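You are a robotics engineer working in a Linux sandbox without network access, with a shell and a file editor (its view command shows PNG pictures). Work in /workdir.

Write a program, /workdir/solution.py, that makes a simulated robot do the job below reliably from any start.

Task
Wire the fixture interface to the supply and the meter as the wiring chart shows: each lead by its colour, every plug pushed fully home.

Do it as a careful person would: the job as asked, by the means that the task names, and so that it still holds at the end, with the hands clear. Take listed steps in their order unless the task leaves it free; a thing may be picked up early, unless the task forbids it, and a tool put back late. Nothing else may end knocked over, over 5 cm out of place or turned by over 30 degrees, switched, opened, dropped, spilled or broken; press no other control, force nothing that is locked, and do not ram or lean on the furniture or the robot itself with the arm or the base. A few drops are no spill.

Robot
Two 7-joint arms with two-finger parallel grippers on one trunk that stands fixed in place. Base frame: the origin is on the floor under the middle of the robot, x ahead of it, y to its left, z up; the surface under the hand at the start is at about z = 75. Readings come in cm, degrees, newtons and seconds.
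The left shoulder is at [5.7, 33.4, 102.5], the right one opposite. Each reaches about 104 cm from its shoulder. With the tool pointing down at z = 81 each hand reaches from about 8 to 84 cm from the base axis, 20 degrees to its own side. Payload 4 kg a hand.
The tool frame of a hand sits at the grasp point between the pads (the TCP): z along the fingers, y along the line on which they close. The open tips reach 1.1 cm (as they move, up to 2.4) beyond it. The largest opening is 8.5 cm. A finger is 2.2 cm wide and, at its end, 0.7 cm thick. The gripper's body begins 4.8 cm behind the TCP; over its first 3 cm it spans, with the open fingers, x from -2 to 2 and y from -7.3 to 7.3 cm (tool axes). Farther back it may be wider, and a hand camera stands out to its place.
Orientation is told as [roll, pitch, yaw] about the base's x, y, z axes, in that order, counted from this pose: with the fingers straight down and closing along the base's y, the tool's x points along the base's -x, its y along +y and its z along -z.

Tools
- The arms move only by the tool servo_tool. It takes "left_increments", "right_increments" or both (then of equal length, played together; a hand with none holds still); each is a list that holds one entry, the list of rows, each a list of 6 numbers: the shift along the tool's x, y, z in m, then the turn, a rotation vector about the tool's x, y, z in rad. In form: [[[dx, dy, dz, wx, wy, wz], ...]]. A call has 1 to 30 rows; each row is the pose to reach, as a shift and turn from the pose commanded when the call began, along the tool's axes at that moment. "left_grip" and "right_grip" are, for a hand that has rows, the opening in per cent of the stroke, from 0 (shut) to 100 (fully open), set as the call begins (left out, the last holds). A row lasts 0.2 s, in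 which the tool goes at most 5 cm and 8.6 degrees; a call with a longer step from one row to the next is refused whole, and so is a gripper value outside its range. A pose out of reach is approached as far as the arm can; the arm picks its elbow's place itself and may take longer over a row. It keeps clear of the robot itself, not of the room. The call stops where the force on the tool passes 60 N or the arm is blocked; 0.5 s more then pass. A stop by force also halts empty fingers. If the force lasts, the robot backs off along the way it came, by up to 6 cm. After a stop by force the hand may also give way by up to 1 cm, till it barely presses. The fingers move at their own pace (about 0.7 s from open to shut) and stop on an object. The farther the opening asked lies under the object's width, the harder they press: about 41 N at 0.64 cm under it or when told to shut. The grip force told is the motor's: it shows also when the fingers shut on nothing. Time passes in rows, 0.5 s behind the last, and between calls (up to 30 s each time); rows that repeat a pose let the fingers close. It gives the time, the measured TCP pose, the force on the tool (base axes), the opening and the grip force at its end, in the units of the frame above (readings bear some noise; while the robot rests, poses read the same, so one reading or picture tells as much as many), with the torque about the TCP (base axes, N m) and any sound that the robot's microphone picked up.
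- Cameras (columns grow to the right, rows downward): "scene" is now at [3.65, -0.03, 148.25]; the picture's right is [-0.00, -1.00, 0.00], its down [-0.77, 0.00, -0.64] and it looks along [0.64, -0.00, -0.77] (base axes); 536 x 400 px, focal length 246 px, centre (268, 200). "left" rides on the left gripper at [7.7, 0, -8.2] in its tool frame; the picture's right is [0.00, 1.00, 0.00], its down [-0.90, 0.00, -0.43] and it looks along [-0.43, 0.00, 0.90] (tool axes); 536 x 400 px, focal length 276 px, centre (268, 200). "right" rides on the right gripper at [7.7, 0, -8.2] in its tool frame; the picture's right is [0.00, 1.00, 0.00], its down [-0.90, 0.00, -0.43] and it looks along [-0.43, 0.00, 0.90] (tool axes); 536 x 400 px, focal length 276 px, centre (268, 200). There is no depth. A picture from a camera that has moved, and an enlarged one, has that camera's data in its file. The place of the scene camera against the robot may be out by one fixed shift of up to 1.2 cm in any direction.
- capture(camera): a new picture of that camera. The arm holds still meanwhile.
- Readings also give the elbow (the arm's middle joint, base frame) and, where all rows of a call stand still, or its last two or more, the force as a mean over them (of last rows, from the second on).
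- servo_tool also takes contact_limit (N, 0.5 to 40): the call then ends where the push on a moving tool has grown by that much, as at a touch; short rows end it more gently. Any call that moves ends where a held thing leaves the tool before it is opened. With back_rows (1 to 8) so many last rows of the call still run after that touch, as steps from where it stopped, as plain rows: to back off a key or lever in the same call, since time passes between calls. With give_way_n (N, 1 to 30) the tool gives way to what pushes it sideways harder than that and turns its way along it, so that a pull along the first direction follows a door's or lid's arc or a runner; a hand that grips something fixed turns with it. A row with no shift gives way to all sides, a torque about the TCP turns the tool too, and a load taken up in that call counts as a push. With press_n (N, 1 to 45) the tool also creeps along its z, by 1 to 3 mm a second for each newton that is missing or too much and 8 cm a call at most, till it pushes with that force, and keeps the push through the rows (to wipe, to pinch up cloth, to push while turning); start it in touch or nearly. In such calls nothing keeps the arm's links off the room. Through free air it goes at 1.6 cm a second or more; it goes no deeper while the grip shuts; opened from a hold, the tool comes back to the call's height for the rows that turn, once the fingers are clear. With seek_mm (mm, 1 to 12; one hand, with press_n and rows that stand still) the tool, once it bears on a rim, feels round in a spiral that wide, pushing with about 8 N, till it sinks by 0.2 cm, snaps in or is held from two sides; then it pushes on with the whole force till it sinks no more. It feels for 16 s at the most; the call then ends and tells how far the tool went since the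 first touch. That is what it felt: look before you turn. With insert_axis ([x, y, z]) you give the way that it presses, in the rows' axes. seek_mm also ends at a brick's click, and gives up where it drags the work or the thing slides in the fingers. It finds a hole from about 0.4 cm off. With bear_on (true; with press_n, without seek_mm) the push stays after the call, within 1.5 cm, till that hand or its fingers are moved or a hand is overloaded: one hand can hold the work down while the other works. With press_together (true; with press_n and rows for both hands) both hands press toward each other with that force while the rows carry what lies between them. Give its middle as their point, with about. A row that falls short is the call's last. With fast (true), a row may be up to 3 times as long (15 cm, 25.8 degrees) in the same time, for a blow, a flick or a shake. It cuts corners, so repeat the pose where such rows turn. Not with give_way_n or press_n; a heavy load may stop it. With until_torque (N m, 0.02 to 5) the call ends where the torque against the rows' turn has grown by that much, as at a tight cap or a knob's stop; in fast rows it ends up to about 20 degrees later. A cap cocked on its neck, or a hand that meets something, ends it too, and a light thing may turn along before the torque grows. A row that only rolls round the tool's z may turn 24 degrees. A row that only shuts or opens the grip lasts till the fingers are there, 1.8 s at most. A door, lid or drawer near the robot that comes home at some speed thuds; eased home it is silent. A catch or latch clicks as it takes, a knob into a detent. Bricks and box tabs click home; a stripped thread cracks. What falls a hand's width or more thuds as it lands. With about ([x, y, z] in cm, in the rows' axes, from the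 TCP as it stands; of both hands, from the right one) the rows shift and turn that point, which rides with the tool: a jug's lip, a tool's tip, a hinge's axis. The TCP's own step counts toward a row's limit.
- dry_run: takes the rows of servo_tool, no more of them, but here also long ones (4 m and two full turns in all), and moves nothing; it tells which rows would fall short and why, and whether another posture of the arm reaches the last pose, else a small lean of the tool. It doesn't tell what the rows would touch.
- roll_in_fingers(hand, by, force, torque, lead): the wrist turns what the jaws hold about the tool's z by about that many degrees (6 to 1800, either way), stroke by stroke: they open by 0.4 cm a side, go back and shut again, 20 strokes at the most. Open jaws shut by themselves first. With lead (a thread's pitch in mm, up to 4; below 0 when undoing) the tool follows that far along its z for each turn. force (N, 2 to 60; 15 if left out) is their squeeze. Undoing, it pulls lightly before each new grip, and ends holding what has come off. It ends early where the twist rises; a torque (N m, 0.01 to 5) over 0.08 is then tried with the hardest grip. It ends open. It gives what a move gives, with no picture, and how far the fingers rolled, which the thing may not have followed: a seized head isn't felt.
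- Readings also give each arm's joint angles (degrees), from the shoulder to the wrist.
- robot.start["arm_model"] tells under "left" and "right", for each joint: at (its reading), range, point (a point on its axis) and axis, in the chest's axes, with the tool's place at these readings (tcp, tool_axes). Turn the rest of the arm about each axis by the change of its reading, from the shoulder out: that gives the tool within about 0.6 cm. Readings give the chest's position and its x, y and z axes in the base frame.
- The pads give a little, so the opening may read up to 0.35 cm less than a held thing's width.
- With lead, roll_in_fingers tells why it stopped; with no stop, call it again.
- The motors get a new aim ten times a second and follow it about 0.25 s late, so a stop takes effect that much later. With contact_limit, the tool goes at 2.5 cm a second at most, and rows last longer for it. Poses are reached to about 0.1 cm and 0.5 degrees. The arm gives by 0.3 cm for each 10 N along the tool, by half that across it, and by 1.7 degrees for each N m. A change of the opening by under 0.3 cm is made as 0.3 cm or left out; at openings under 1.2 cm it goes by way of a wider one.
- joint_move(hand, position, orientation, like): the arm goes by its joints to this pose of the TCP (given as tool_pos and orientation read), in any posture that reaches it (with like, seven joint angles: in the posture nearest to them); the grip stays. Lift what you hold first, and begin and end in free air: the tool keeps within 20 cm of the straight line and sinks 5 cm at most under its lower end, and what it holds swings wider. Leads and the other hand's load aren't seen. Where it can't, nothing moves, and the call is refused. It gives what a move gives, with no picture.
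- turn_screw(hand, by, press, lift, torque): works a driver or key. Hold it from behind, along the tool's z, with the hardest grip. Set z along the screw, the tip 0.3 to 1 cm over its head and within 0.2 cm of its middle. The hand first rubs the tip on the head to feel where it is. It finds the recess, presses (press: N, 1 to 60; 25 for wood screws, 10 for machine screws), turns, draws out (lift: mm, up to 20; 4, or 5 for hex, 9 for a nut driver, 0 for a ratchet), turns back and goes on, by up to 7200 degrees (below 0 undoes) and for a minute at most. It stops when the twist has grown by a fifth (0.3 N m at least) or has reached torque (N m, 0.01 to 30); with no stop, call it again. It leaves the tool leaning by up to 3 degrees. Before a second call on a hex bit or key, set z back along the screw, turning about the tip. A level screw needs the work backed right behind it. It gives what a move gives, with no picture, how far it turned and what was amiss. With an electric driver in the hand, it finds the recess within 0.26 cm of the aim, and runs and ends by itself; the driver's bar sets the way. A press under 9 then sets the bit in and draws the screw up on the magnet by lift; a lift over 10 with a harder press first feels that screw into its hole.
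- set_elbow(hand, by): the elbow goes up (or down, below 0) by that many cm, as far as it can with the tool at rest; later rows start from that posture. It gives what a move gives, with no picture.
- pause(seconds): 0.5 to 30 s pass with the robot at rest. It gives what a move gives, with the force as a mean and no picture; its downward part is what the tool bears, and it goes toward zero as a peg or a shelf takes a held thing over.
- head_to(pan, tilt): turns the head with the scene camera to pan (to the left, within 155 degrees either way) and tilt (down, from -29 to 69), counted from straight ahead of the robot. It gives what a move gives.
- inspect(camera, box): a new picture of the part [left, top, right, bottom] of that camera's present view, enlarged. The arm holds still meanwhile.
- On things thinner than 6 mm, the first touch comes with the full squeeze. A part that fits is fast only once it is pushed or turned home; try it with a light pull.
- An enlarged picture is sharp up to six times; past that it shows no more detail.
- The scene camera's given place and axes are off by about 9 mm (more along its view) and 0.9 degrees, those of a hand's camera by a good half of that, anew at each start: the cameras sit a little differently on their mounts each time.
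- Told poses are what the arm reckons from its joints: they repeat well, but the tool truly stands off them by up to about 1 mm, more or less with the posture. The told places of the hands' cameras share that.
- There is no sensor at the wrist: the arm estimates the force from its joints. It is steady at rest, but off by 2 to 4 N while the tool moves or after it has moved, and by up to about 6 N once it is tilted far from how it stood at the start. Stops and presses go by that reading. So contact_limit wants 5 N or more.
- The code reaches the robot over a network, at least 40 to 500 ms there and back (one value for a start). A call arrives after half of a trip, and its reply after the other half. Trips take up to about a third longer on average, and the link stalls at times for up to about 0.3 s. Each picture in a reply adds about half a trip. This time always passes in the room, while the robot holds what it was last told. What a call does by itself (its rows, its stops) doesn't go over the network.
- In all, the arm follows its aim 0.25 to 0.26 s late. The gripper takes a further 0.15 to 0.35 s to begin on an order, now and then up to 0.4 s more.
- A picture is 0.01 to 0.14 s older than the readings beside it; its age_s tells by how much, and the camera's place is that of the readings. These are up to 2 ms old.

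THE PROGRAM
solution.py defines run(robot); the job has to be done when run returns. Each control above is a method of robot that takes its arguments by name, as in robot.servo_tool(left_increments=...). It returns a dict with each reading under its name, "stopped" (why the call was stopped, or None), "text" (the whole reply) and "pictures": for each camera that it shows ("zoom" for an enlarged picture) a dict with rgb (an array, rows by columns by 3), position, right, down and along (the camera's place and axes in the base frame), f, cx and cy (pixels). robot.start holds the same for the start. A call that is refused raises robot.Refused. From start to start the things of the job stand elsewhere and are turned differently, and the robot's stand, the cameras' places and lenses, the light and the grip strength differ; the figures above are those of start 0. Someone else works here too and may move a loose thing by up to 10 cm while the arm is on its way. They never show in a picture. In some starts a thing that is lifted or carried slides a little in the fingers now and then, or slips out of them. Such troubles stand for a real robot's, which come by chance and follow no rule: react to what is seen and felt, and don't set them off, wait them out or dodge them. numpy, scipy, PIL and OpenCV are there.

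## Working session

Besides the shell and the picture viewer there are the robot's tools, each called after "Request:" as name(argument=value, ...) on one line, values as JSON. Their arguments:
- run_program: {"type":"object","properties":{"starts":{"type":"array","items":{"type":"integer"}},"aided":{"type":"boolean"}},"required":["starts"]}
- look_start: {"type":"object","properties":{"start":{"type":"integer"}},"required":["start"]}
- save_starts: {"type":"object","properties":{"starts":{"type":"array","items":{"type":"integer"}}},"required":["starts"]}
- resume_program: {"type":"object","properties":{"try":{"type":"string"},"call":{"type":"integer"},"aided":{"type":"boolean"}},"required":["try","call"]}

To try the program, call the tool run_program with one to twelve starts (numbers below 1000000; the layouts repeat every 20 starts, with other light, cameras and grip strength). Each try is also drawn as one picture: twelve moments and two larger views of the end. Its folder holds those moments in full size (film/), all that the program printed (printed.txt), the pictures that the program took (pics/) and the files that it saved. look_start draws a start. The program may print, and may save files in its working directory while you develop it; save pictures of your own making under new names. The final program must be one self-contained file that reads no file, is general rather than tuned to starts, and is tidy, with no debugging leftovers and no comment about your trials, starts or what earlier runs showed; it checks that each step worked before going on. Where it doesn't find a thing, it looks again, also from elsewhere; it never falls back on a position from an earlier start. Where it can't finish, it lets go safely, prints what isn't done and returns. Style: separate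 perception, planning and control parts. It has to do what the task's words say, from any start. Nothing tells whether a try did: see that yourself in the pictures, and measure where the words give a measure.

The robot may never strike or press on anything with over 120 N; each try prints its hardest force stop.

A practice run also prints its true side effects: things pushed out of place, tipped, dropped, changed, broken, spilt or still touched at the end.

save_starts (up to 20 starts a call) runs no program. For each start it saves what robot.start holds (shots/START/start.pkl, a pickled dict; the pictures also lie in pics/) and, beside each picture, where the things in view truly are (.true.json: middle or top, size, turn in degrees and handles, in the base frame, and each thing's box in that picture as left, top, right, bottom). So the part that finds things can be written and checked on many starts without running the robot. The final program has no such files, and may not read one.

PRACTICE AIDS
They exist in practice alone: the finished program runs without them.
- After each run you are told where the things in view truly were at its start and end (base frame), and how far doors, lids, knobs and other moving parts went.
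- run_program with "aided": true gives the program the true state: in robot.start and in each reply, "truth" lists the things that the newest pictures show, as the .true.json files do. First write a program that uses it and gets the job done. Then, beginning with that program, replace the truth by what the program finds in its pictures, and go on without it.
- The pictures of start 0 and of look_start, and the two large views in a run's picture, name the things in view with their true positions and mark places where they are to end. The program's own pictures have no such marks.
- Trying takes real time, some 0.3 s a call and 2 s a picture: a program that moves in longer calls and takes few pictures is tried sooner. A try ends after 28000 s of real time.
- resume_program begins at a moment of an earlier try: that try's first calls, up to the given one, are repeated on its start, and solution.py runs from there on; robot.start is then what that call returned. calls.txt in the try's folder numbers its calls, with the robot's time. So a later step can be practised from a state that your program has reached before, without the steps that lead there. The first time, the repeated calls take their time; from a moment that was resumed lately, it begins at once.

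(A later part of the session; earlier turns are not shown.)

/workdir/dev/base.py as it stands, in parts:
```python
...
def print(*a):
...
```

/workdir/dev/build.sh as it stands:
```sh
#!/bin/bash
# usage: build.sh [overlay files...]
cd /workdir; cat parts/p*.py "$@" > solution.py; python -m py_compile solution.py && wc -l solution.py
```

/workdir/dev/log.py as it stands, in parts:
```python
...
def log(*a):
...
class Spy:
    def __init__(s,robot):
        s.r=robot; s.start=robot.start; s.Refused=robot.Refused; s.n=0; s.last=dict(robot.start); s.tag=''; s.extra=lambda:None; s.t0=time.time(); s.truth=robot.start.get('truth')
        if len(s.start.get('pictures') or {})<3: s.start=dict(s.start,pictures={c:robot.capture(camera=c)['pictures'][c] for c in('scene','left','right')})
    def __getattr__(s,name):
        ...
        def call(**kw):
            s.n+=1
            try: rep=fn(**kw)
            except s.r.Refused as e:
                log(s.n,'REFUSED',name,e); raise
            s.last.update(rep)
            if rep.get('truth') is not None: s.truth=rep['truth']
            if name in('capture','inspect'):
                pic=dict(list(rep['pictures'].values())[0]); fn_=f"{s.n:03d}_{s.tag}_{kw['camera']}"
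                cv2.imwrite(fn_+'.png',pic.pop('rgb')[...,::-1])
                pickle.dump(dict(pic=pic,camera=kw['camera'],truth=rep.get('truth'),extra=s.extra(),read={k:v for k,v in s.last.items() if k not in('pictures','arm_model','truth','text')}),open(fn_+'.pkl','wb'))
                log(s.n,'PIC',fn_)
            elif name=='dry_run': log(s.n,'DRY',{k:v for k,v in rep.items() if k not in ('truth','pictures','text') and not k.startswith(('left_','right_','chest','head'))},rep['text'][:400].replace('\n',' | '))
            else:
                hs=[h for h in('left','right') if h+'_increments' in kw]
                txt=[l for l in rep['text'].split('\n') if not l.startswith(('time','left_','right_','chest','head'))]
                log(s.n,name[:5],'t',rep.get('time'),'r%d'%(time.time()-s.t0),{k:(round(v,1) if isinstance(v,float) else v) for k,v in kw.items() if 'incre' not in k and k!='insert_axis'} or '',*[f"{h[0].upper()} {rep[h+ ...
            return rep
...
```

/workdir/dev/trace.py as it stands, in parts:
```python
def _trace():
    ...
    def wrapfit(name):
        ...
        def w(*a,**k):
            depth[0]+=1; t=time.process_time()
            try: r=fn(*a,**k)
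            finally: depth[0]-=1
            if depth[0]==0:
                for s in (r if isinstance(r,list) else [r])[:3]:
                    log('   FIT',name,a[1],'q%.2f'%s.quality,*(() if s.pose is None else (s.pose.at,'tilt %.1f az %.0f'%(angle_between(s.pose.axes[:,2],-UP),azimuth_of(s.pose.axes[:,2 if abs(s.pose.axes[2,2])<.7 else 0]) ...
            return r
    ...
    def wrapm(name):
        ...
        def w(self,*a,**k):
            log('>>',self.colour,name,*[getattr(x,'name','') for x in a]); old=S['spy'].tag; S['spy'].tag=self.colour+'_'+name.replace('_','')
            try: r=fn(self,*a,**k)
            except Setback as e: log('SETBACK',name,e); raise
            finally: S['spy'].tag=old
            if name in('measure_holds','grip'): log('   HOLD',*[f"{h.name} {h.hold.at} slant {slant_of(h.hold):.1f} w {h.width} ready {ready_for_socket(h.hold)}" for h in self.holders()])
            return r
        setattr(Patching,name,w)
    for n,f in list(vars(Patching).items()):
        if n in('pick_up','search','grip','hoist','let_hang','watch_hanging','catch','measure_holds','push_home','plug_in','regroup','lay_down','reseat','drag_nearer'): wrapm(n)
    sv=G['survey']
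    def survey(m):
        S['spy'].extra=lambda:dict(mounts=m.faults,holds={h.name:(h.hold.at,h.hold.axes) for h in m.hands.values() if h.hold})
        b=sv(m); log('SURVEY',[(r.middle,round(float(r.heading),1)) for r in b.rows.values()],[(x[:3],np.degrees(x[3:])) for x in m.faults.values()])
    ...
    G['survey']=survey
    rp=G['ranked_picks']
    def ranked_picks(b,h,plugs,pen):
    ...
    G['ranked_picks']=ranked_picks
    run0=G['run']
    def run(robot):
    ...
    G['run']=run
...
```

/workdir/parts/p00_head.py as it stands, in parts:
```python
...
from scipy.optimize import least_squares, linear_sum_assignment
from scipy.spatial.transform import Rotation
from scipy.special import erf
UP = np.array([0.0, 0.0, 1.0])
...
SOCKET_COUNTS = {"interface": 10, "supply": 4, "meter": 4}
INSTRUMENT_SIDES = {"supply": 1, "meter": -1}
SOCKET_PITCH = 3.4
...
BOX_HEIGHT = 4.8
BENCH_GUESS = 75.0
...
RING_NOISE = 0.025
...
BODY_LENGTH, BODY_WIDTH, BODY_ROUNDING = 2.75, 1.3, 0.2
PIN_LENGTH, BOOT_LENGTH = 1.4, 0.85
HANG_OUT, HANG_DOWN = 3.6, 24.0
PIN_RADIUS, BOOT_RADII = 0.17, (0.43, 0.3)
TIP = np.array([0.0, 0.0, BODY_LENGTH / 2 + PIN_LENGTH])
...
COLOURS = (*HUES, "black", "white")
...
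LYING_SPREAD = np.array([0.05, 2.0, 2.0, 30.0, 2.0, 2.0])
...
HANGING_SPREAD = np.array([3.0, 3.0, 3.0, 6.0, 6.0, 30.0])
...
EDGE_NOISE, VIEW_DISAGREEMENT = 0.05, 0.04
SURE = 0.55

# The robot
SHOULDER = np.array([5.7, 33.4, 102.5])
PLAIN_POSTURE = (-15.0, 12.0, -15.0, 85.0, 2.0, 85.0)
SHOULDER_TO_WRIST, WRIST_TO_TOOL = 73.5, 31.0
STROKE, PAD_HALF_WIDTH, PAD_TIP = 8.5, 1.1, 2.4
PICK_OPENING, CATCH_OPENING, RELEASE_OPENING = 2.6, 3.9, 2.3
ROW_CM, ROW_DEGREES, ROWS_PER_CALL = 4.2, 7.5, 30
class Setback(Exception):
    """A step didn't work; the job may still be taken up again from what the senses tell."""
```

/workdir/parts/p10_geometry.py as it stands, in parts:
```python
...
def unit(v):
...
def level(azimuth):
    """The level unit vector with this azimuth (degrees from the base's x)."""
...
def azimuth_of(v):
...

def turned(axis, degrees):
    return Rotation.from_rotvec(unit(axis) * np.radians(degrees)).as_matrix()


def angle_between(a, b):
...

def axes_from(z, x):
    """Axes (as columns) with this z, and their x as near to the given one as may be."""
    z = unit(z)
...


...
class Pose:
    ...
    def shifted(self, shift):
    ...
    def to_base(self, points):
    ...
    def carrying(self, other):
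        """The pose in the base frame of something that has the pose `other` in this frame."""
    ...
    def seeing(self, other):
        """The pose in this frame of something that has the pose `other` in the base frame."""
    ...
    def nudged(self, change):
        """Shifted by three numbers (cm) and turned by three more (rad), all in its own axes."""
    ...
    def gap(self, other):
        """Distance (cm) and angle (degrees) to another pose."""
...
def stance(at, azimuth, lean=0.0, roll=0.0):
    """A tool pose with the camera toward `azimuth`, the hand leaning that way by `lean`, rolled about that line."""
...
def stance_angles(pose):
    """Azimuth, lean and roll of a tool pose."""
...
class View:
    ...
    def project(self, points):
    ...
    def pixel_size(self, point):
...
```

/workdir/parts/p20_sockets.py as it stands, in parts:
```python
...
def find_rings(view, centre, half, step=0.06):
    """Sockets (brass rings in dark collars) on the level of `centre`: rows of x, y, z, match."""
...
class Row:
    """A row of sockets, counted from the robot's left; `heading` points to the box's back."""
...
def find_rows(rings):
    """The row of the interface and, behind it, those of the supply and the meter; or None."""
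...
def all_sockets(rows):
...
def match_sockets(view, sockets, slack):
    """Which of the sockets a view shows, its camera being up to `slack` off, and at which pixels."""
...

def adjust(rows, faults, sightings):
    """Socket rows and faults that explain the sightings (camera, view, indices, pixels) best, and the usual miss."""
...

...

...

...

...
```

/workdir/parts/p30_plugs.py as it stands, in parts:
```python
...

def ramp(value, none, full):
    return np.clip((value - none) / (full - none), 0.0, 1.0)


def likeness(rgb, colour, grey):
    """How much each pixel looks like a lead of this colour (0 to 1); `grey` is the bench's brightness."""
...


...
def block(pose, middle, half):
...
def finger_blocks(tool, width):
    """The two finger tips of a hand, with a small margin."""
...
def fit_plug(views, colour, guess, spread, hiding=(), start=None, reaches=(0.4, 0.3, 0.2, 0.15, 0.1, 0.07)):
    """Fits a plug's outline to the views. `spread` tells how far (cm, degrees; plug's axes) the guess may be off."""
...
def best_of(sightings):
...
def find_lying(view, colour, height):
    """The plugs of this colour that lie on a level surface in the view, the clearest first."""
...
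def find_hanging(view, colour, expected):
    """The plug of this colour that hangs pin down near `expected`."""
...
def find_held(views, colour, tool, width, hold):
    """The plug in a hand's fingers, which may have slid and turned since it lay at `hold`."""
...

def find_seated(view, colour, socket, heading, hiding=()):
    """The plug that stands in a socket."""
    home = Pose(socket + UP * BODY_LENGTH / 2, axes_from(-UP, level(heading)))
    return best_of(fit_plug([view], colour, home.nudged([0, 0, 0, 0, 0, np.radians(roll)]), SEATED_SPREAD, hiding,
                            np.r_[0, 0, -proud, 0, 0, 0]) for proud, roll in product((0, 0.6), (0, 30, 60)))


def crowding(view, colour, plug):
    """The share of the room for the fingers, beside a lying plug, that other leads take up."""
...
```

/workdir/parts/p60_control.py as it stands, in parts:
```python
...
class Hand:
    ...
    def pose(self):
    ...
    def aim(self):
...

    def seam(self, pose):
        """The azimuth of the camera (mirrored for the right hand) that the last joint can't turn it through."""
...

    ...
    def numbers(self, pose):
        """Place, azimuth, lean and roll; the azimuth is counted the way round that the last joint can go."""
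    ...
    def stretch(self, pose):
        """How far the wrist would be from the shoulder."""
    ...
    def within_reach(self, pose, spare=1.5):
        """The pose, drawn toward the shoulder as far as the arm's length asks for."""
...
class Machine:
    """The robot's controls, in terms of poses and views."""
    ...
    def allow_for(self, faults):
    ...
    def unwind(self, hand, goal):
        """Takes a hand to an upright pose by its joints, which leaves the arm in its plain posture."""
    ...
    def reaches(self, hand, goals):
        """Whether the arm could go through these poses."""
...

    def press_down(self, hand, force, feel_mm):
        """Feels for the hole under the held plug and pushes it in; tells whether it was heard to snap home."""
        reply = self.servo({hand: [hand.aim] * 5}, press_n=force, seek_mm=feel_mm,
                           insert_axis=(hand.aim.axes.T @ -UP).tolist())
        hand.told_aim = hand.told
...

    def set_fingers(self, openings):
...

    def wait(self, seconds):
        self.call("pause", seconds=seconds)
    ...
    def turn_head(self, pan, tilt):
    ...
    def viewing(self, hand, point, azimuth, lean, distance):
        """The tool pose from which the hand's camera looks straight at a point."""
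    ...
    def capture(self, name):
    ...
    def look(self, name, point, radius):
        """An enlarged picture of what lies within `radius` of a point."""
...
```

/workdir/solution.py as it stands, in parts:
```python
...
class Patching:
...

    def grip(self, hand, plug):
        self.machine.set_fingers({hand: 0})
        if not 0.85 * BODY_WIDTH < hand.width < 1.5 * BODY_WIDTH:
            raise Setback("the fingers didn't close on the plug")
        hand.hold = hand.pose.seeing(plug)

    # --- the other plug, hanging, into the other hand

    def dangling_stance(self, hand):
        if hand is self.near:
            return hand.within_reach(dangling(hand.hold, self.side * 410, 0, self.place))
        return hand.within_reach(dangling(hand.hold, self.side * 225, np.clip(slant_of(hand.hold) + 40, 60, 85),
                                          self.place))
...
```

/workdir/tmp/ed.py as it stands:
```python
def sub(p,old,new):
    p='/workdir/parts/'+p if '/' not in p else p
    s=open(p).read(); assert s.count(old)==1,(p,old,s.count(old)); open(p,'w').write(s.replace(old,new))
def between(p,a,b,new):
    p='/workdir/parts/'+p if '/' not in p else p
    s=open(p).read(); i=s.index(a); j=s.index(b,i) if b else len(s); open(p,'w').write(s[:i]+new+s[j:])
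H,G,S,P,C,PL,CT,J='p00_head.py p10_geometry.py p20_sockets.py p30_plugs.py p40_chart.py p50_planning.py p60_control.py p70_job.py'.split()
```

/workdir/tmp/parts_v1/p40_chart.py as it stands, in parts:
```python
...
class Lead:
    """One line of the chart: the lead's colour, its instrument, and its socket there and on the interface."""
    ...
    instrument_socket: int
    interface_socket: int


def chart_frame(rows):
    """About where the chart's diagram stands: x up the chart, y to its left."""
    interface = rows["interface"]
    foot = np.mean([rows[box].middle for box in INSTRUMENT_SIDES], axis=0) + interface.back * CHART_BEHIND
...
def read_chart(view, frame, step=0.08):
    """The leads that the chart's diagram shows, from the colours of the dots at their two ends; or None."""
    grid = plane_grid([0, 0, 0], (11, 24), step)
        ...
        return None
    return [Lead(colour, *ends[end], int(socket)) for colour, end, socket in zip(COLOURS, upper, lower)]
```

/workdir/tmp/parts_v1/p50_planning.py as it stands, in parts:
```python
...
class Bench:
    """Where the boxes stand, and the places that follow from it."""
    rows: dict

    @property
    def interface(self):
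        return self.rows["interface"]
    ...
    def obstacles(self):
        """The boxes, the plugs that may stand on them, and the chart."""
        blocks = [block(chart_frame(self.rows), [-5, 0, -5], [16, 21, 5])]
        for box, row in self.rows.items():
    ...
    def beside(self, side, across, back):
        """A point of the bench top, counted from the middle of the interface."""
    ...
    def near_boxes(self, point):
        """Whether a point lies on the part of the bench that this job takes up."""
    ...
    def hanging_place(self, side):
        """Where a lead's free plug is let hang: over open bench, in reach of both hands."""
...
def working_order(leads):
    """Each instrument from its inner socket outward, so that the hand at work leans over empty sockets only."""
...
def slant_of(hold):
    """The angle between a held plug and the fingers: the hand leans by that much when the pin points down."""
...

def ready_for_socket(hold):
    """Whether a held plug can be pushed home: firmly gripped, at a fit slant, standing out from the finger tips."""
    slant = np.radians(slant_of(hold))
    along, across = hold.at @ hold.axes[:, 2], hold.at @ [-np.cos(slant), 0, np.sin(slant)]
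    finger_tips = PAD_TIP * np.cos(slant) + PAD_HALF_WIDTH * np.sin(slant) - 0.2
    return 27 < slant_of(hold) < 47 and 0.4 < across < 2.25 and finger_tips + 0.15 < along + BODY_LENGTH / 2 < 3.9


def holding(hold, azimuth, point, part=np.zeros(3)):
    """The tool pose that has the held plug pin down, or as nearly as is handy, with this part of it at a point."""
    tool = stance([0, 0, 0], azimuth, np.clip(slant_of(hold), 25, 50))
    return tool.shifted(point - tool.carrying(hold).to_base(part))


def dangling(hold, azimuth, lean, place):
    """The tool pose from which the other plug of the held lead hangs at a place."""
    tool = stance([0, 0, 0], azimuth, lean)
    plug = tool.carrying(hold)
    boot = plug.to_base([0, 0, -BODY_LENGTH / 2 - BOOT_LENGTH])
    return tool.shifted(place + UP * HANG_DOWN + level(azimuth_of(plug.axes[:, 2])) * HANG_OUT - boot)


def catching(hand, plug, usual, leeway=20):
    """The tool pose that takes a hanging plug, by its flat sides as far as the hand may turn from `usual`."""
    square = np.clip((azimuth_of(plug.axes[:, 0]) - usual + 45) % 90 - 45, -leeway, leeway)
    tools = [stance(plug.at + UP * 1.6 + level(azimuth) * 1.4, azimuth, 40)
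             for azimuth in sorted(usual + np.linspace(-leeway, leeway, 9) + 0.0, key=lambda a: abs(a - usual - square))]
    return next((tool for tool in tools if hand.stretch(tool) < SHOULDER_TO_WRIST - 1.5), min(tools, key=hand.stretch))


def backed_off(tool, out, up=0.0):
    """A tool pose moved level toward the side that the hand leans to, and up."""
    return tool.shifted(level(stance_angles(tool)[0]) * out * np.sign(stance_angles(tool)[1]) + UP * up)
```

```bash
cd /workdir && python - <<'E'
exec(open('/workdir/tmp/ed.py').read())
sub(H,'HANG_OUT, HANG_DOWN = 3.6, 24.0\n','HANGING_LENGTH, CORD_BEND = 27.7, 2.0\n')
sub(H,'from scipy.spatial.transform','from scipy.spatial.distance import cdist\nfrom scipy.spatial.transform')
sub(H,'PICK_OPENING, CATCH','USUAL_SLANT, USUAL_HOLD = 38.0, np.array([-0.05, 0.0, 2.1])\nPICK_OPENING, CATCH')
sub(H,'SURE = 0.55\n','SURE = 0.55\n\n# How far a plug may be seen to stand out (cm) and still be home, or still have its pin in the hole\nHOME, IN_HOLE = 0.32, 1.05\n')
between(G,'def turned(','def axes_from','''def ramp(value, none, full):
    return np.clip((value - none) / (full - none), 0.0, 1.0)


''')
between(P,'def ramp(','def likeness','')
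sub(S,'def adjust(','''def track_row(view, rows, box, free):
    """A box's row as the view shows its `free` sockets: the known row, unless they are seen to stand elsewhere."""
    row = rows[box]
    rings = find_rings(view, row.middle, (13, 13 + row.count * SOCKET_PITCH / 2))
    others = all_sockets({name: other for name, other in rows.items() if name != box})
    rings = rings[(rings[:, 3] > 0.85) & (cdist(rings[:, :3], others).min(1) > 0.8), :3]
    if not len(rings):
        return row

    def placed(x):
        return Row(row.middle + [x[0], x[1], 0], row.heading + x[2], row.count)

    def gaps(x):
        return cdist(placed(x).sockets()[free], rings).min(1)

    moves = [np.r_[(ring - socket)[:2], turn] for turn in range(-20, 21)
             for socket in placed([0, 0, turn]).sockets()[free] for ring in rings]
    move = max(moves, key=lambda x: ramp(gaps(x), 0.5, 0.1).sum() - np.linalg.norm(x) / 50)
    seen = gaps(move) < 0.4
    if seen.mean() < 0.7 or np.sum(gaps(np.zeros(3)) < 0.2) > 0.6 * seen.sum():
        return row
    return placed(least_squares(lambda x: np.r_[gaps(x)[seen], 0.01 * (x - move)], move + 0.01).x)


def adjust(''')
sub(P,'''def find_seated(view, colour, socket, heading, hiding=()):
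    """The plug that stands in a socket."""''','''def find_seated(view, colour, socket, heading, hiding=()):
    """The plug that stands in a socket, or on it."""''')
sub(P,'product((0, 0.6), (0, 30, 60))','product((0, 0.6, 1.3), (0, 30, 60))')
sub(P,'def crowding(','''def protrusion(plug, socket):
    """How far a plug stands out of its socket, more than one that is home."""
    return float(plug.at[2] - socket[2] - BODY_LENGTH / 2)


def crowding(''')
sub(C,'''    """The leads that the chart's diagram shows, from the colours of the dots at their two ends; or None."""''','''    """The leads that the diagram shows, from the colours of the dots at their ends, and its true frame; or None."""''')
sub(C,'''    return [Lead(colour, *ends[end], int(socket)) for colour, end, socket in zip(COLOURS, upper, lower)]''','''    return ([Lead(colour, *ends[end], int(socket)) for colour, end, socket in zip(COLOURS, upper, lower)],
            frame.shifted(frame.axes[:, 1] * rows["interface"].middle[1]))''')
sub(C,'''    interface_socket: int
''','''    interface_socket: int

    @property
    def sockets(self):
        return {self.instrument: self.instrument_socket, "interface": self.interface_socket}
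''')
sub(PL,'''    rows: dict

''','''    rows: dict
    chart: Pose = None

''')
sub(PL,'block(chart_frame(self.rows), [-5, 0, -5], [16, 21, 5])','block(self.chart, [-5, 0, -6], [16, 19, 5])')
between(PL,'def ready_for_socket','def backed_off','''def ready_for_socket(hold):
    """Whether a held plug can be pushed home: firmly gripped, at a fit slant, standing out from the finger tips."""
    slant = np.radians(slant_of(hold))
    along, across = hold.at @ hold.axes[:, 2], hold.at @ [-np.cos(slant), 0, np.sin(slant)]
    finger_tips = PAD_TIP * np.cos(slant) + PAD_HALF_WIDTH * np.sin(slant) - 0.2
    return 25 < slant_of(hold) < 48 and 0.4 < across < 2.25 and finger_tips + 0.15 < along + BODY_LENGTH / 2 < 3.9


def placing(grip_point, point, azimuth, lean, roll=0.0):
    """The tool pose that has this point of the tool frame at that point of the room."""
    tool = stance([0, 0, 0], azimuth, lean, roll)
    return tool.shifted(point - tool.to_base(grip_point))


def holding(hold, azimuth, point, part=np.zeros(3)):
    """The tool pose that has the held plug pin down, or as nearly as is handy, with this part of it at a point."""
    return placing(hold.to_base(part), point, azimuth, np.clip(slant_of(hold), 25, 50))


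def dangling(hold, place, *angles):
    """The tool pose with these stance angles from which the other plug of the held lead hangs at a place."""
    pin = stance([0, 0, 0], *angles).carrying(hold).axes[:, 2]
    bend = np.arccos(pin[2])
    out, down = CORD_BEND * (1 - np.cos(bend)), HANGING_LENGTH - CORD_BEND * (bend - np.sin(bend))
    return placing(hold.to_base([0, 0, -BODY_LENGTH / 2 - BOOT_LENGTH]),
                   place + UP * down + level(azimuth_of(pin)) * out, *angles)


def catching(hand, plug, usual, lean, leeway=20):
    """The tool pose that takes a hanging plug, by its flat sides as far as the hand may turn from `usual`."""
    square = np.clip((azimuth_of(plug.axes[:, 0]) - usual + 45) % 90 - 45, -leeway, leeway)
    tools = [placing(USUAL_HOLD, plug.at, usual + turn, lean)
             for turn in sorted(np.linspace(-leeway, leeway, 9), key=lambda turn: abs(turn - square))]
    return next((tool for tool in tools if hand.stretch(tool) < SHOULDER_TO_WRIST - 1.5), min(tools, key=hand.stretch))


''')
E
cat > parts/p70_job.py <<'E'
# ============================================================================
# The job
# ============================================================================

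def find_boxes(machine):
    """The socket rows as the scene camera shows them."""
    for (pan, tilt), radius in product(((0, 50), (0, 58), (20, 50), (-20, 50)), (22, 16)):
        machine.turn_head(pan, tilt)
        for ahead, across in ((0, 0), (0, 14), (0, -14), (-14, 0), (14, 0)):
            point = level(pan) * (58 + ahead) + level(pan + 90) * across + UP * (BENCH_GUESS + BOX_HEIGHT)
            rows = find_rows(find_rings(machine.look("scene", point, radius), point, (30, 36), 0.08))
            if rows:
                return rows
    raise Setback("the sockets of the interface, the supply and the meter weren't found")


def survey(machine):
    """Measures the socket rows with all cameras, which also tells the faults of the cameras and the arms."""
    for hand in machine.hands.values():
        machine.unwind(hand, waiting_stance(hand, 230))
    rows = find_boxes(machine)
    view = machine.look("scene", Bench(rows).middle, 16)
    sightings = [("scene", view, *match_sockets(view, all_sockets(rows), 1.0))]
    for hand in machine.hands.values():
        slack = 3.2
        for azimuth, lean, across in ((200, -5, 0), (185, 34, -7), (195, 28, 7), (275, -30, 4), (390, -18, 6),
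                                      (450, 10, 2), (450, 30, 9)):
            bench = Bench(rows)
            point = bench.middle + bench.interface.left * hand.side * across - bench.interface.back
            machine.move({hand: machine.viewing(hand, point, hand.side * azimuth, lean, 28)})
            view = machine.capture(hand.name)
            indices, pixels = match_sockets(view, all_sockets(rows), slack)
            if len(indices) >= 8:
                sightings.append((hand.name, view, indices, pixels))
                rows, faults, miss = adjust(rows, machine.faults, sightings)
                machine.allow_for(faults)
                slack = 1.6
        machine.move({hand: waiting_stance(hand, 450)})
        machine.move({hand: waiting_stance(hand, 270)})
        if sum(camera == hand.name for camera, *_ in sightings) < 4 or miss > RING_NOISE:
            raise Setback(f"the {hand.name} camera's views of the sockets don't agree")
    return Bench(rows)


def read_wiring(machine, bench):
    """The leads that the chart asks for; notes where the chart stands."""
    frame = chart_frame(bench.rows)
    for nearer, radius, across in product((0, -5, 5), (17, 14, 20), (0, 6, -6)):
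        tried = frame.nudged([0, across, nearer, 0, 0, 0])
        reading = read_chart(machine.look("scene", tried.at, radius), tried)
        if reading:
            leads, bench.chart = reading
            return leads
    raise Setback("the wiring chart couldn't be read")


class Patching:
    """Puts in one lead. The hand on its side (near) serves the instrument, the other (far) the interface."""

    def __init__(self, machine, bench, lead, done):
        self.machine, self.bench, self.lead, self.colour = machine, bench, lead, lead.colour
        self.side = INSTRUMENT_SIDES[lead.instrument]
        self.near, self.far = (machine.left, machine.right)[::self.side]
        self.hands = (self.far, self.near)
        self.boxes = {self.near: lead.instrument, self.far: "interface"}
        self.free = {box: [k for k in range(SOCKET_COUNTS[box]) if all(other.sockets.get(box) != k for other in done)]
                     for box in lead.sockets}
        self.place = bench.hanging_place(self.side)
        self.catch_leans = {hand: 40.0 for hand in self.hands}
        self.caught, self.tried_plugs = set(), []

    def socket(self, hand):
        return self.bench.rows[self.boxes[hand]].sockets()[self.lead.sockets[self.boxes[hand]]]

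    def azimuth(self, hand):
        """The side from which a hand comes to its socket: the instrument's end, or the interface's front."""
        return self.bench.rows[self.boxes[hand]].heading + (self.side * 90 if hand is self.near else 180)

    def other(self, hand):
        return self.far if hand is self.near else self.near

    def holders(self):
        return [hand for hand in self.hands if hand.hold]

    def run(self, attempts=16):
        """Goes on from whatever the hands hold, after much trouble from the bench again; tells whether it worked."""
        setbacks, troubled = 0, False
        for _ in range(attempts):
            try:
                if troubled:
                    self.regroup()
                    if setbacks % 4 == 0:
                        self.lay_down()
                if self.advance():
                    return True
                troubled = False
            except Setback as setback:
                print(f"{self.colour} lead: {setback}")
                setbacks, troubled = setbacks + 1, True
        return False

    def advance(self):
        """Takes the lead as far as its sockets, or as far as a new grip on a plug that lay badly in the fingers."""
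        if not self.holders():
            self.pick_up()
        if len(self.holders()) == 1:
            self.hoist(*self.holders())
            self.catch(self.other(*self.holders()))
        for hand in (self.near, self.far):
            if not (15 < slant_of(hand.hold) < 60 and self.measure_hold(hand) and ready_for_socket(hand.hold)):
                self.let_hang(hand)
                self.catch(hand)
                return False
        self.plug_in()
        return True

    # --- from the bench into one hand

    def waiting_stance(self, hand):
        return waiting_stance(hand, 270) if hand is self.near else waiting_stance(hand, 200, 25)

    def stand_by(self, hands):
        """Takes empty hands up and aside; they turn far only there, upright."""
        goals = {hand: self.waiting_stance(hand) for hand in hands if not hand.is_at(self.waiting_stance(hand))}
        unturned = {hand: stance(goal.at, stance_angles(hand.aim)[0]) for hand, goal in goals.items()
                    if hand.side * hand.numbers(hand.aim)[3] > 330}
        if unturned:
            self.machine.move(goals | unturned)
        if goals:
            self.machine.move(goals)

    def search(self):
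        """A view of the lead's plugs on the bench, and their poses."""
        machine, bench = self.machine, self.bench
        scene = [("scene", 30, 6, 20), ("scene", 30, 20, 13), ("scene", 30, -6, 13), ("scene", 42, 6, 16),
                 ("scene", 12, -6, 16)]
        own = [(self.near.name, across, back, 25) for across, back in ((30, -5), (30, 15), (42, 5), (12, -6))]
        for camera, across, back, radius in scene + own:
            point = bench.beside(self.side, across, back)
            if camera != "scene":
                machine.move({self.near: machine.viewing(self.near, point, self.side * 270, -15, 36)},
                             openings={self.near: STROKE})
            view = machine.look(camera, point, radius)
            plugs = [seen.pose for seen in find_lying(view, self.colour, bench.height)
                     if seen.quality > SURE and bench.near_boxes(seen.pose.at)]
            if plugs:
                return view, plugs[:2]
        raise Setback("it isn't to be seen on the bench")

    def pick_up(self):
        machine, hand, height = self.machine, self.near, self.bench.height
        self.stand_by(self.hands)
        view, plugs = self.search()
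        penalties = [25 * crowding(view, self.colour, plug)
                     + 4 * sum(np.linalg.norm(plug.at - tried) < 1 for tried in self.tried_plugs) for plug in plugs]

        def over(rise):
            return hand.within_reach(pick.tool(plug, height).shifted(UP * rise), 1.0)

        for plug, pick in ranked_picks(self.bench, hand, plugs, penalties)[:25]:
            if machine.reaches(hand, [over(18), over(0)]):
                break
        else:
            raise Setback("its plugs can't be reached")
        self.tried_plugs.append(plug.at)
        machine.move({hand: over(18)}, openings={hand: PICK_OPENING})
        for rise in (9, 2.5):
            machine.move({hand: over(rise)})
            flat = Pose(np.r_[plug.at[:2], height + BODY_WIDTH / 2], axes_from(plug.axes[:, 2] * [1, 1, 0], UP))
            seen = fit_plug([machine.look(hand.name, plug.at, 4)], self.colour, flat, LYING_SPREAD, hand.fingers())
            if seen.quality < SURE:
                raise Setback("the plug isn't where it was seen")
            plug = seen.pose
        machine.move({hand: over(0)}, pace=0.2, contact_limit=12)
        machine.grip(hand, plug)
        self.caught.discard(hand)
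        machine.move({hand: over(8)}, pace=0.5)

    # --- the other plug, hanging, into the other hand

    def dangling_stance(self, hand):
        """The near hand stands upright; the far one is rolled toward its shoulder, so that the cord falls free."""
        angles = (self.side * 410, 0) if hand is self.near else (180, USUAL_SLANT, -self.side * 60)
        return hand.within_reach(dangling(hand.hold, self.place, *angles))

    def catch_azimuth(self, hand):
        return self.side * (445 if hand is self.near else 205)

    def hoist(self, hand):
        """Lifts the lead till its other plug is clear, and takes it to the hanging place."""
        goal = self.dangling_stance(hand)
        if not hand.is_at(goal):
            azimuth, lean, _ = stance_angles(hand.aim)
            over_boxes = abs((hand.aim.at - self.bench.middle) @ self.bench.interface.left) < 18
            top = np.r_[hand.aim.at[:2], goal.at[2] + 6 * over_boxes]
            self.machine.move({hand: hand.within_reach(stance(top, azimuth, max(lean, -15)))}, pace=0.6)
            self.machine.move({hand: goal}, pace=0.7)

    def let_hang(self, hand):
        """Lets go of a plug near where it will hang from the other hand; the next catch allows for its slant."""
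        machine, azimuth = self.machine, self.catch_azimuth(hand)
        if hand in self.caught:
            self.catch_leans[hand] = np.clip(self.catch_leans[hand] + USUAL_SLANT - slant_of(hand.hold), 32, 50)
        machine.move({hand: backed_off(placing(hand.hold.at, self.place, azimuth, 45), 3, 4)}, pace=0.6)
        machine.move({self.other(hand): self.dangling_stance(self.other(hand))}, pace=0.6)
        machine.let_go([hand], CATCH_OPENING)
        machine.move({hand: backed_off(hand.aim, 7)}, pace=0.4)

    def watch_hanging(self, hand):
        """Looks down at the hanging plug till it is at rest; gives the last view and the plug's pose."""
        machine = self.machine
        for turn, lean in ((15, 25), (0, 10), (25, 35)):
            azimuth = self.catch_azimuth(hand) + self.side * turn * (1 if hand is self.far else -2)
            tool = machine.viewing(hand, self.place, azimuth, lean, 28)
            if hand.aim.gap(tool)[0] > 25:
                machine.move({hand: backed_off(tool, 8, 3)}, openings={hand: CATCH_OPENING})
            machine.move({hand: tool}, openings={hand: CATCH_OPENING})
            places, misses = [], 0
            while misses < 4 and len(places) < 24:
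                machine.wait(0.5 + 0.25 * (len(places) % 2))
                view = machine.look(hand.name, self.place, 8)
                seen = find_hanging(view, self.colour, self.place)
                if seen.quality < SURE:
                    misses += 1
                    continue
                places.append(seen.pose.at)
                if len(places) >= 3 and np.ptp(view.project(places[-3:]), axis=0).max() \
                        * view.pixel_size(seen.pose.at) < 0.15:
                    return view, seen.pose
        raise Setback("the other plug isn't seen to hang at rest")

    def catch(self, hand):
        machine, way_in = self.machine, (self.catch_azimuth(hand), self.catch_leans[hand])
        above, plug = self.watch_hanging(hand)
        machine.move({hand: backed_off(catching(hand, plug, *way_in), 7)})
        views = [above, machine.look(hand.name, plug.at, 4.5)]
        upright = Pose(plug.at, axes_from(-UP, plug.axes[:, 0]))
        seen = best_of(fit_plug(views, self.colour, upright.shifted(unit(plug.at - above.at) * farther),
                                HANGING_SPREAD, hand.fingers()) for farther in (0, -0.8, 0.8))
        if seen.quality < SURE:
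            raise Setback("the hanging plug isn't where it was seen")
        machine.move({hand: catching(hand, seen.pose, *way_in)}, pace=0.4)
        machine.grip(hand, seen.pose)
        self.caught.add(hand)
        machine.move({hand: hand.aim.shifted(UP * 5)}, pace=0.4)

    # --- both plugs into their sockets

    def measure_hold(self, shown):
        """A hand shows its plug from the side to the other's camera; tells whether it was seen how the plug lies."""
        machine, row, looker = self.machine, self.bench.interface, self.other(shown)
        middle = self.place + UP * 11
        middle[1] = np.clip(middle[1], -27, 27)
        apart = (row.back + row.left * self.side) * 3.5
        points = {self.near: middle + apart, self.far: middle - apart}
        for drop in (1.8, 3.5, 0.8):
            machine.move({hand: holding(hand.hold, self.azimuth(hand), points[hand] + UP * rise)
                          for hand, rise in ((shown, -drop), (looker, drop))}, pace=0.7)
            views = [machine.look(hand.name, shown.plug.at, 3.8) for hand in (looker, shown)]
            seen = find_held(views, self.colour, shown.pose, shown.width, shown.hold)
            if seen.quality > SURE + 0.05:
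                shown.hold = shown.pose.seeing(seen.pose)
                return True
        return False

    def over_sockets(self, up, out):
        return {hand: backed_off(holding(hand.hold, self.azimuth(hand), self.socket(hand), TIP), out, up)
                for hand in self.hands}

    def come_over_sockets(self):
        """Brings the pins right over their sockets, having looked whether the boxes still stand where they stood."""
        machine, rows = self.machine, self.bench.rows
        machine.move(self.over_sockets(14, 3), pace=0.7)
        for hand, box in self.boxes.items():
            rows[box] = track_row(machine.capture(hand.name), rows, box, self.free[box])
        if not all(hand.is_at(goal) for hand, goal in self.over_sockets(14, 3).items()):
            machine.move(self.over_sockets(14, 3), pace=0.7)
        machine.move(self.over_sockets(1.6, 3), pace=0.6, contact_limit=20)
        machine.move(self.over_sockets(0.7, 0), pace=0.3, contact_limit=20)

    def see_protrusion(self, hand):
        """How far the plug stands out of the hand's socket, as its camera shows; None if it shows no plug there."""
        socket = self.socket(hand)
        seen = find_seated(self.machine.look(hand.name, socket + UP * 2, 4), self.colour, socket,
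                           self.azimuth(hand), hand.fingers())
        return protrusion(seen.pose, socket) if seen.quality > SURE - 0.1 else None

    def grip_standing(self, hand, standing_out):
        """Takes the plug that stands in the hand's socket."""
        plug = Pose(self.socket(hand) + UP * (BODY_LENGTH / 2 + standing_out),
                    axes_from(-UP, level(self.azimuth(hand))))
        self.machine.move({hand: placing(USUAL_HOLD, plug.at, self.azimuth(hand), USUAL_SLANT)}, pace=0.3,
                          contact_limit=12)
        self.machine.grip(hand, plug)

    def push_home(self, hand):
        """Pushes the held plug home. One that sticks part way in is let stand free, gripped anew and pushed again."""
        for force in (24, 25, 28, 32):
            if self.machine.press_down(hand, force):
                return
            standing_out = self.see_protrusion(hand)
            if standing_out is None or standing_out > IN_HOLE:
                raise Setback("the pin didn't find its socket")
            if standing_out < HOME / 2:
                return
            self.machine.let_go([hand], RELEASE_OPENING)
            self.grip_standing(hand, standing_out)
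        raise Setback("the plug doesn't go home")

    def leave(self, hands):
        self.machine.let_go(hands, RELEASE_OPENING)
        self.machine.move({hand: backed_off(hand.aim, 5, 1.5) for hand in hands}, pace=0.3)

    def plug_in(self):
        self.come_over_sockets()
        for hand in self.hands:
            self.push_home(hand)
        self.leave(self.hands)
        for hand in self.hands:
            standing_out = self.see_protrusion(hand)
            if standing_out is not None and standing_out > HOME:
                self.grip_standing(hand, standing_out)
                self.push_home(hand)
                self.leave([hand])
        self.machine.move({hand: backed_off(hand.aim, 5, 16) for hand in self.hands}, pace=0.7)

    # --- after trouble

    def regroup(self):
        """Gets the hands up and clear, with whatever they still hold."""
        machine, height = self.machine, self.bench.height
        empty = [hand for hand in self.hands if not hand.hold]
        if not empty:
            if min(hand.aim.at[2] for hand in self.hands) < height + 18:
                for rise, pace in ((3, 0.15), (11, 0.6)):
                    machine.move({hand: hand.aim.shifted(UP * rise) for hand in self.hands}, pace)
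            return
        machine.set_fingers({hand: max(hand.width, PICK_OPENING) for hand in empty})
        for hand in empty:
            if hand.aim.at[2] < height + 30:
                out = 6 if hand.aim.at[2] > height + 6 else 0
                machine.move({hand: hand.within_reach(backed_off(hand.aim, out, 2))}, pace=0.4)
                machine.move({hand: hand.within_reach(hand.aim.shifted(UP * max(4, height + 25 - hand.aim.at[2])))})
        for hand in empty:
            try:
                self.stand_by([hand])
            finally:
                machine.unwind(hand, self.waiting_stance(hand))

    def lay_down(self):
        """Puts the lead back on the bench, and the hands aside."""
        if len(self.holders()) == 2:
            self.let_hang(self.far)
            self.regroup()
        for hand in self.holders():
            self.hoist(hand)
            low = backed_off(holding(hand.hold, self.catch_azimuth(hand), self.place), 2, -6)
            self.machine.move({hand: low}, pace=0.5, contact_limit=12)
            self.machine.let_go([hand], CATCH_OPENING)
            self.regroup()


def run(robot):
    machine = Machine(robot)
    bench = survey(machine)
    done = []
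    for lead in working_order(read_wiring(machine, bench)):
        patching = Patching(machine, bench, lead, done)
        if not patching.run():
            print(f"Not done: {lead.colour}")
            return
        done.append(lead)
    patching.stand_by(patching.hands)
    machine.look("scene", bench.middle + UP * 2, 13)
E
python - <<'E'
exec(open('/workdir/tmp/ed.py').read())
sub(CT,'''    def seam(self, pose):''','''    def fingers(self):
        return finger_blocks(self.pose, self.width)

    def is_at(self, goal):
        distance, angle = self.aim.gap(goal)
        return distance < 1.0 and angle < 3.0

    def seam(self, pose):''')
sub(CT,'def press_down(self, hand, force, feel_mm):','def press_down(self, hand, force):')
sub(CT,'seek_mm=feel_mm,\n                           insert_axis','seek_mm=6, insert_axis')
sub(CT,'''    def wait(self''','''    def grip(self, hand, plug):
        self.set_fingers({hand: 0})
        if not 0.85 * BODY_WIDTH < hand.width < 1.5 * BODY_WIDTH:
            raise Setback("the fingers didn't close on the plug")
        hand.hold = hand.pose.seeing(plug)

    def let_go(self, hands, opening):
        for hand in hands:
            hand.hold = None
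        self.set_fingers({hand: opening for hand in hands})

    def wait(self''')
p='/workdir/dev/trace.py'
sub(p,"angle_between(s.pose.axes[:,2],-UP)","np.degrees(np.arccos(np.clip(-s.pose.axes[2,2],-1,1)))")
sub(p,"('measure_holds','grip'): log(","('measure_hold','catch','pick_up'): log(")
sub(p,'''for h in self.holders()])
''','''for h in (a or self.holders())])
            if name=='see_protrusion': log('   PROUD',a[0].name,r if r is None else round(r,2))
''')
sub(p,"'pick_up','search','grip','hoist','let_hang','watch_hanging','catch','measure_holds','push_home','plug_in','regroup','lay_down','reseat','drag_nearer'","'pick_up','search','hoist','let_hang','watch_hanging','catch','measure_hold','push_home','plug_in','regroup','lay_down','come_over_sockets','see_protrusion','grip_standing','take_out'")
sub(p,"    run0=G['run']","""    tr=G['track_row']
    def track_row(view,rows,box,free):
        t=time.process_time(); r=tr(view,rows,box,free); S0=rows[box].sockets()[free]; rings=find_rings(view,rows[box].middle,(13,13+rows[box].count*1.7)); D=cdist(S0,rings[:,:3]) if len(rings) else np.full((len(S0),1),9.); ok=D.min(1)<.5
        log('   TRACK',box,'MOVED %s %.1f'%(r.middle-rows[box].middle,r.heading-rows[box].heading) if r is not rows[box] else 'same',f'{ok.sum()}/{len(free)}',*(((rings[D.argmin(1)][ok,:3]-S0[ok]).mean(0)[:2],'min %.2f'%rings[D.argmin(1)][ok,3].min()) if ok.any() else ()),'false',rings[cdist(rings[:,:3],all_sockets(rows)).min(1)>.8,3][:2],'cpu %.1f'%(time.process_time()-t)); return r
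    G['track_row']=track_row
    run0=G['run']""")
sub('/workdir/dev/log.py',"""if len(s.start.get""","""if len(s.start.get""")
sub('/workdir/dev/log.py',"hs=[h for h in('left','right') if h+'_increments' in kw]","hs=[h for h in('left','right') if h+'_increments' in kw or kw.get('hand')==h]")
sub('/workdir/dev/log.py',"k!='insert_axis'","k not in('insert_axis','like','position','orientation')")
sub('/workdir/dev/log.py',"w{rep[h+'_width']} J","w{rep[h+'_width']}/{rep[h+'_gripper_force']:.0f} J")
E
echo 'def angle_between(a,b): return float(np.degrees(np.arccos(np.clip(unit(a)@unit(b),-1,1))))' >> tmp/lib.py
cat > dev/sum.py <<'E'
# compact per-lead summary of runs: sum.py run...
import sys,re
for run in sys.argv[1:]:
    L=open(run+'/log.txt').read().split('\n'); print('==',run); cur=None; out=[]; grip=''
    def flush():
        if out: print(' ',cur,' '.join(out))
    for l in L:
        m=re.match(r'>> (\w+) (\w+) ?(\w*)',l)
        if m:
            if m[1]!=cur: flush(); cur=m[1]; out=[]
            step=m[2]
            if step in('let_hang','regroup','lay_down','grip_standing','take_out'): out.append(step.upper()+m[3][:1])
        elif 'PICKS' in l:
            m=re.search(r'turn=(\d+), pitch=(\d+), roll=(-?\d+)',l); out.append('pick'+('' if m and m.groups()==('0','52','0') else str(m and m.groups())))
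        elif 'HOLD' in l:
            m=re.search(r'HOLD (\w)\w+ \[ *(\S+) +\S+ +(\S+?) *\] slant (\S+) w (\S+) ready (\w)',l)
            if m and step=='measure_hold': out.append(f"{m[1]}:{float(m[4]):.0f}{'' if m[6]=='T' else '!'}q{q}"+(f"w{m[5]}" if float(m[5])>1.4 else ''))
        elif 'FIT' in l:
            q=re.search(r' q(\S+)',l)[1].lstrip('0')
        elif 'press_n' in l:
            w=re.search(r'first touch: \[(\S+), (\S+), (\S+)\]',l); g=re.search(r'w\S+/(\d+)',l)
            out.append('P'+(f"({(float(w[1])**2+float(w[2])**2)**.5:.2f},{-float(w[3]):.1f})" if w else '(-)')+('' if 'snap' in l else 'NOSNAP')); grip=g[1] if g else ''
        elif 'PROUD' in l: out.append('z'+l.split()[-1]+'q'+q)
        elif 'TRACK' in l and ('MOVED' in l or ' 0/' in l): out.append('{'+l.strip()[:60]+'}')
        elif l.startswith('SETBACK'):
            t='<'+l.split(' ',2)[2][:70]+'>'
            if not out or out[-1]!=t: out.append(t)
        elif l.startswith('FINAL'): flush(); out=[]; print(' ',l[:400])
        elif re.search('heard: (?!snap)',l): out.append('~'+re.search(r'heard: (\w+)',l)[1])
    flush(); print('  grip',grip,'t',re.findall(r' t (\S+) r(\d+)','\n'.join(L))[-1])
E
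dev/build.sh dev/log.py dev/trace.py
```

```text
1508 solution.py
```

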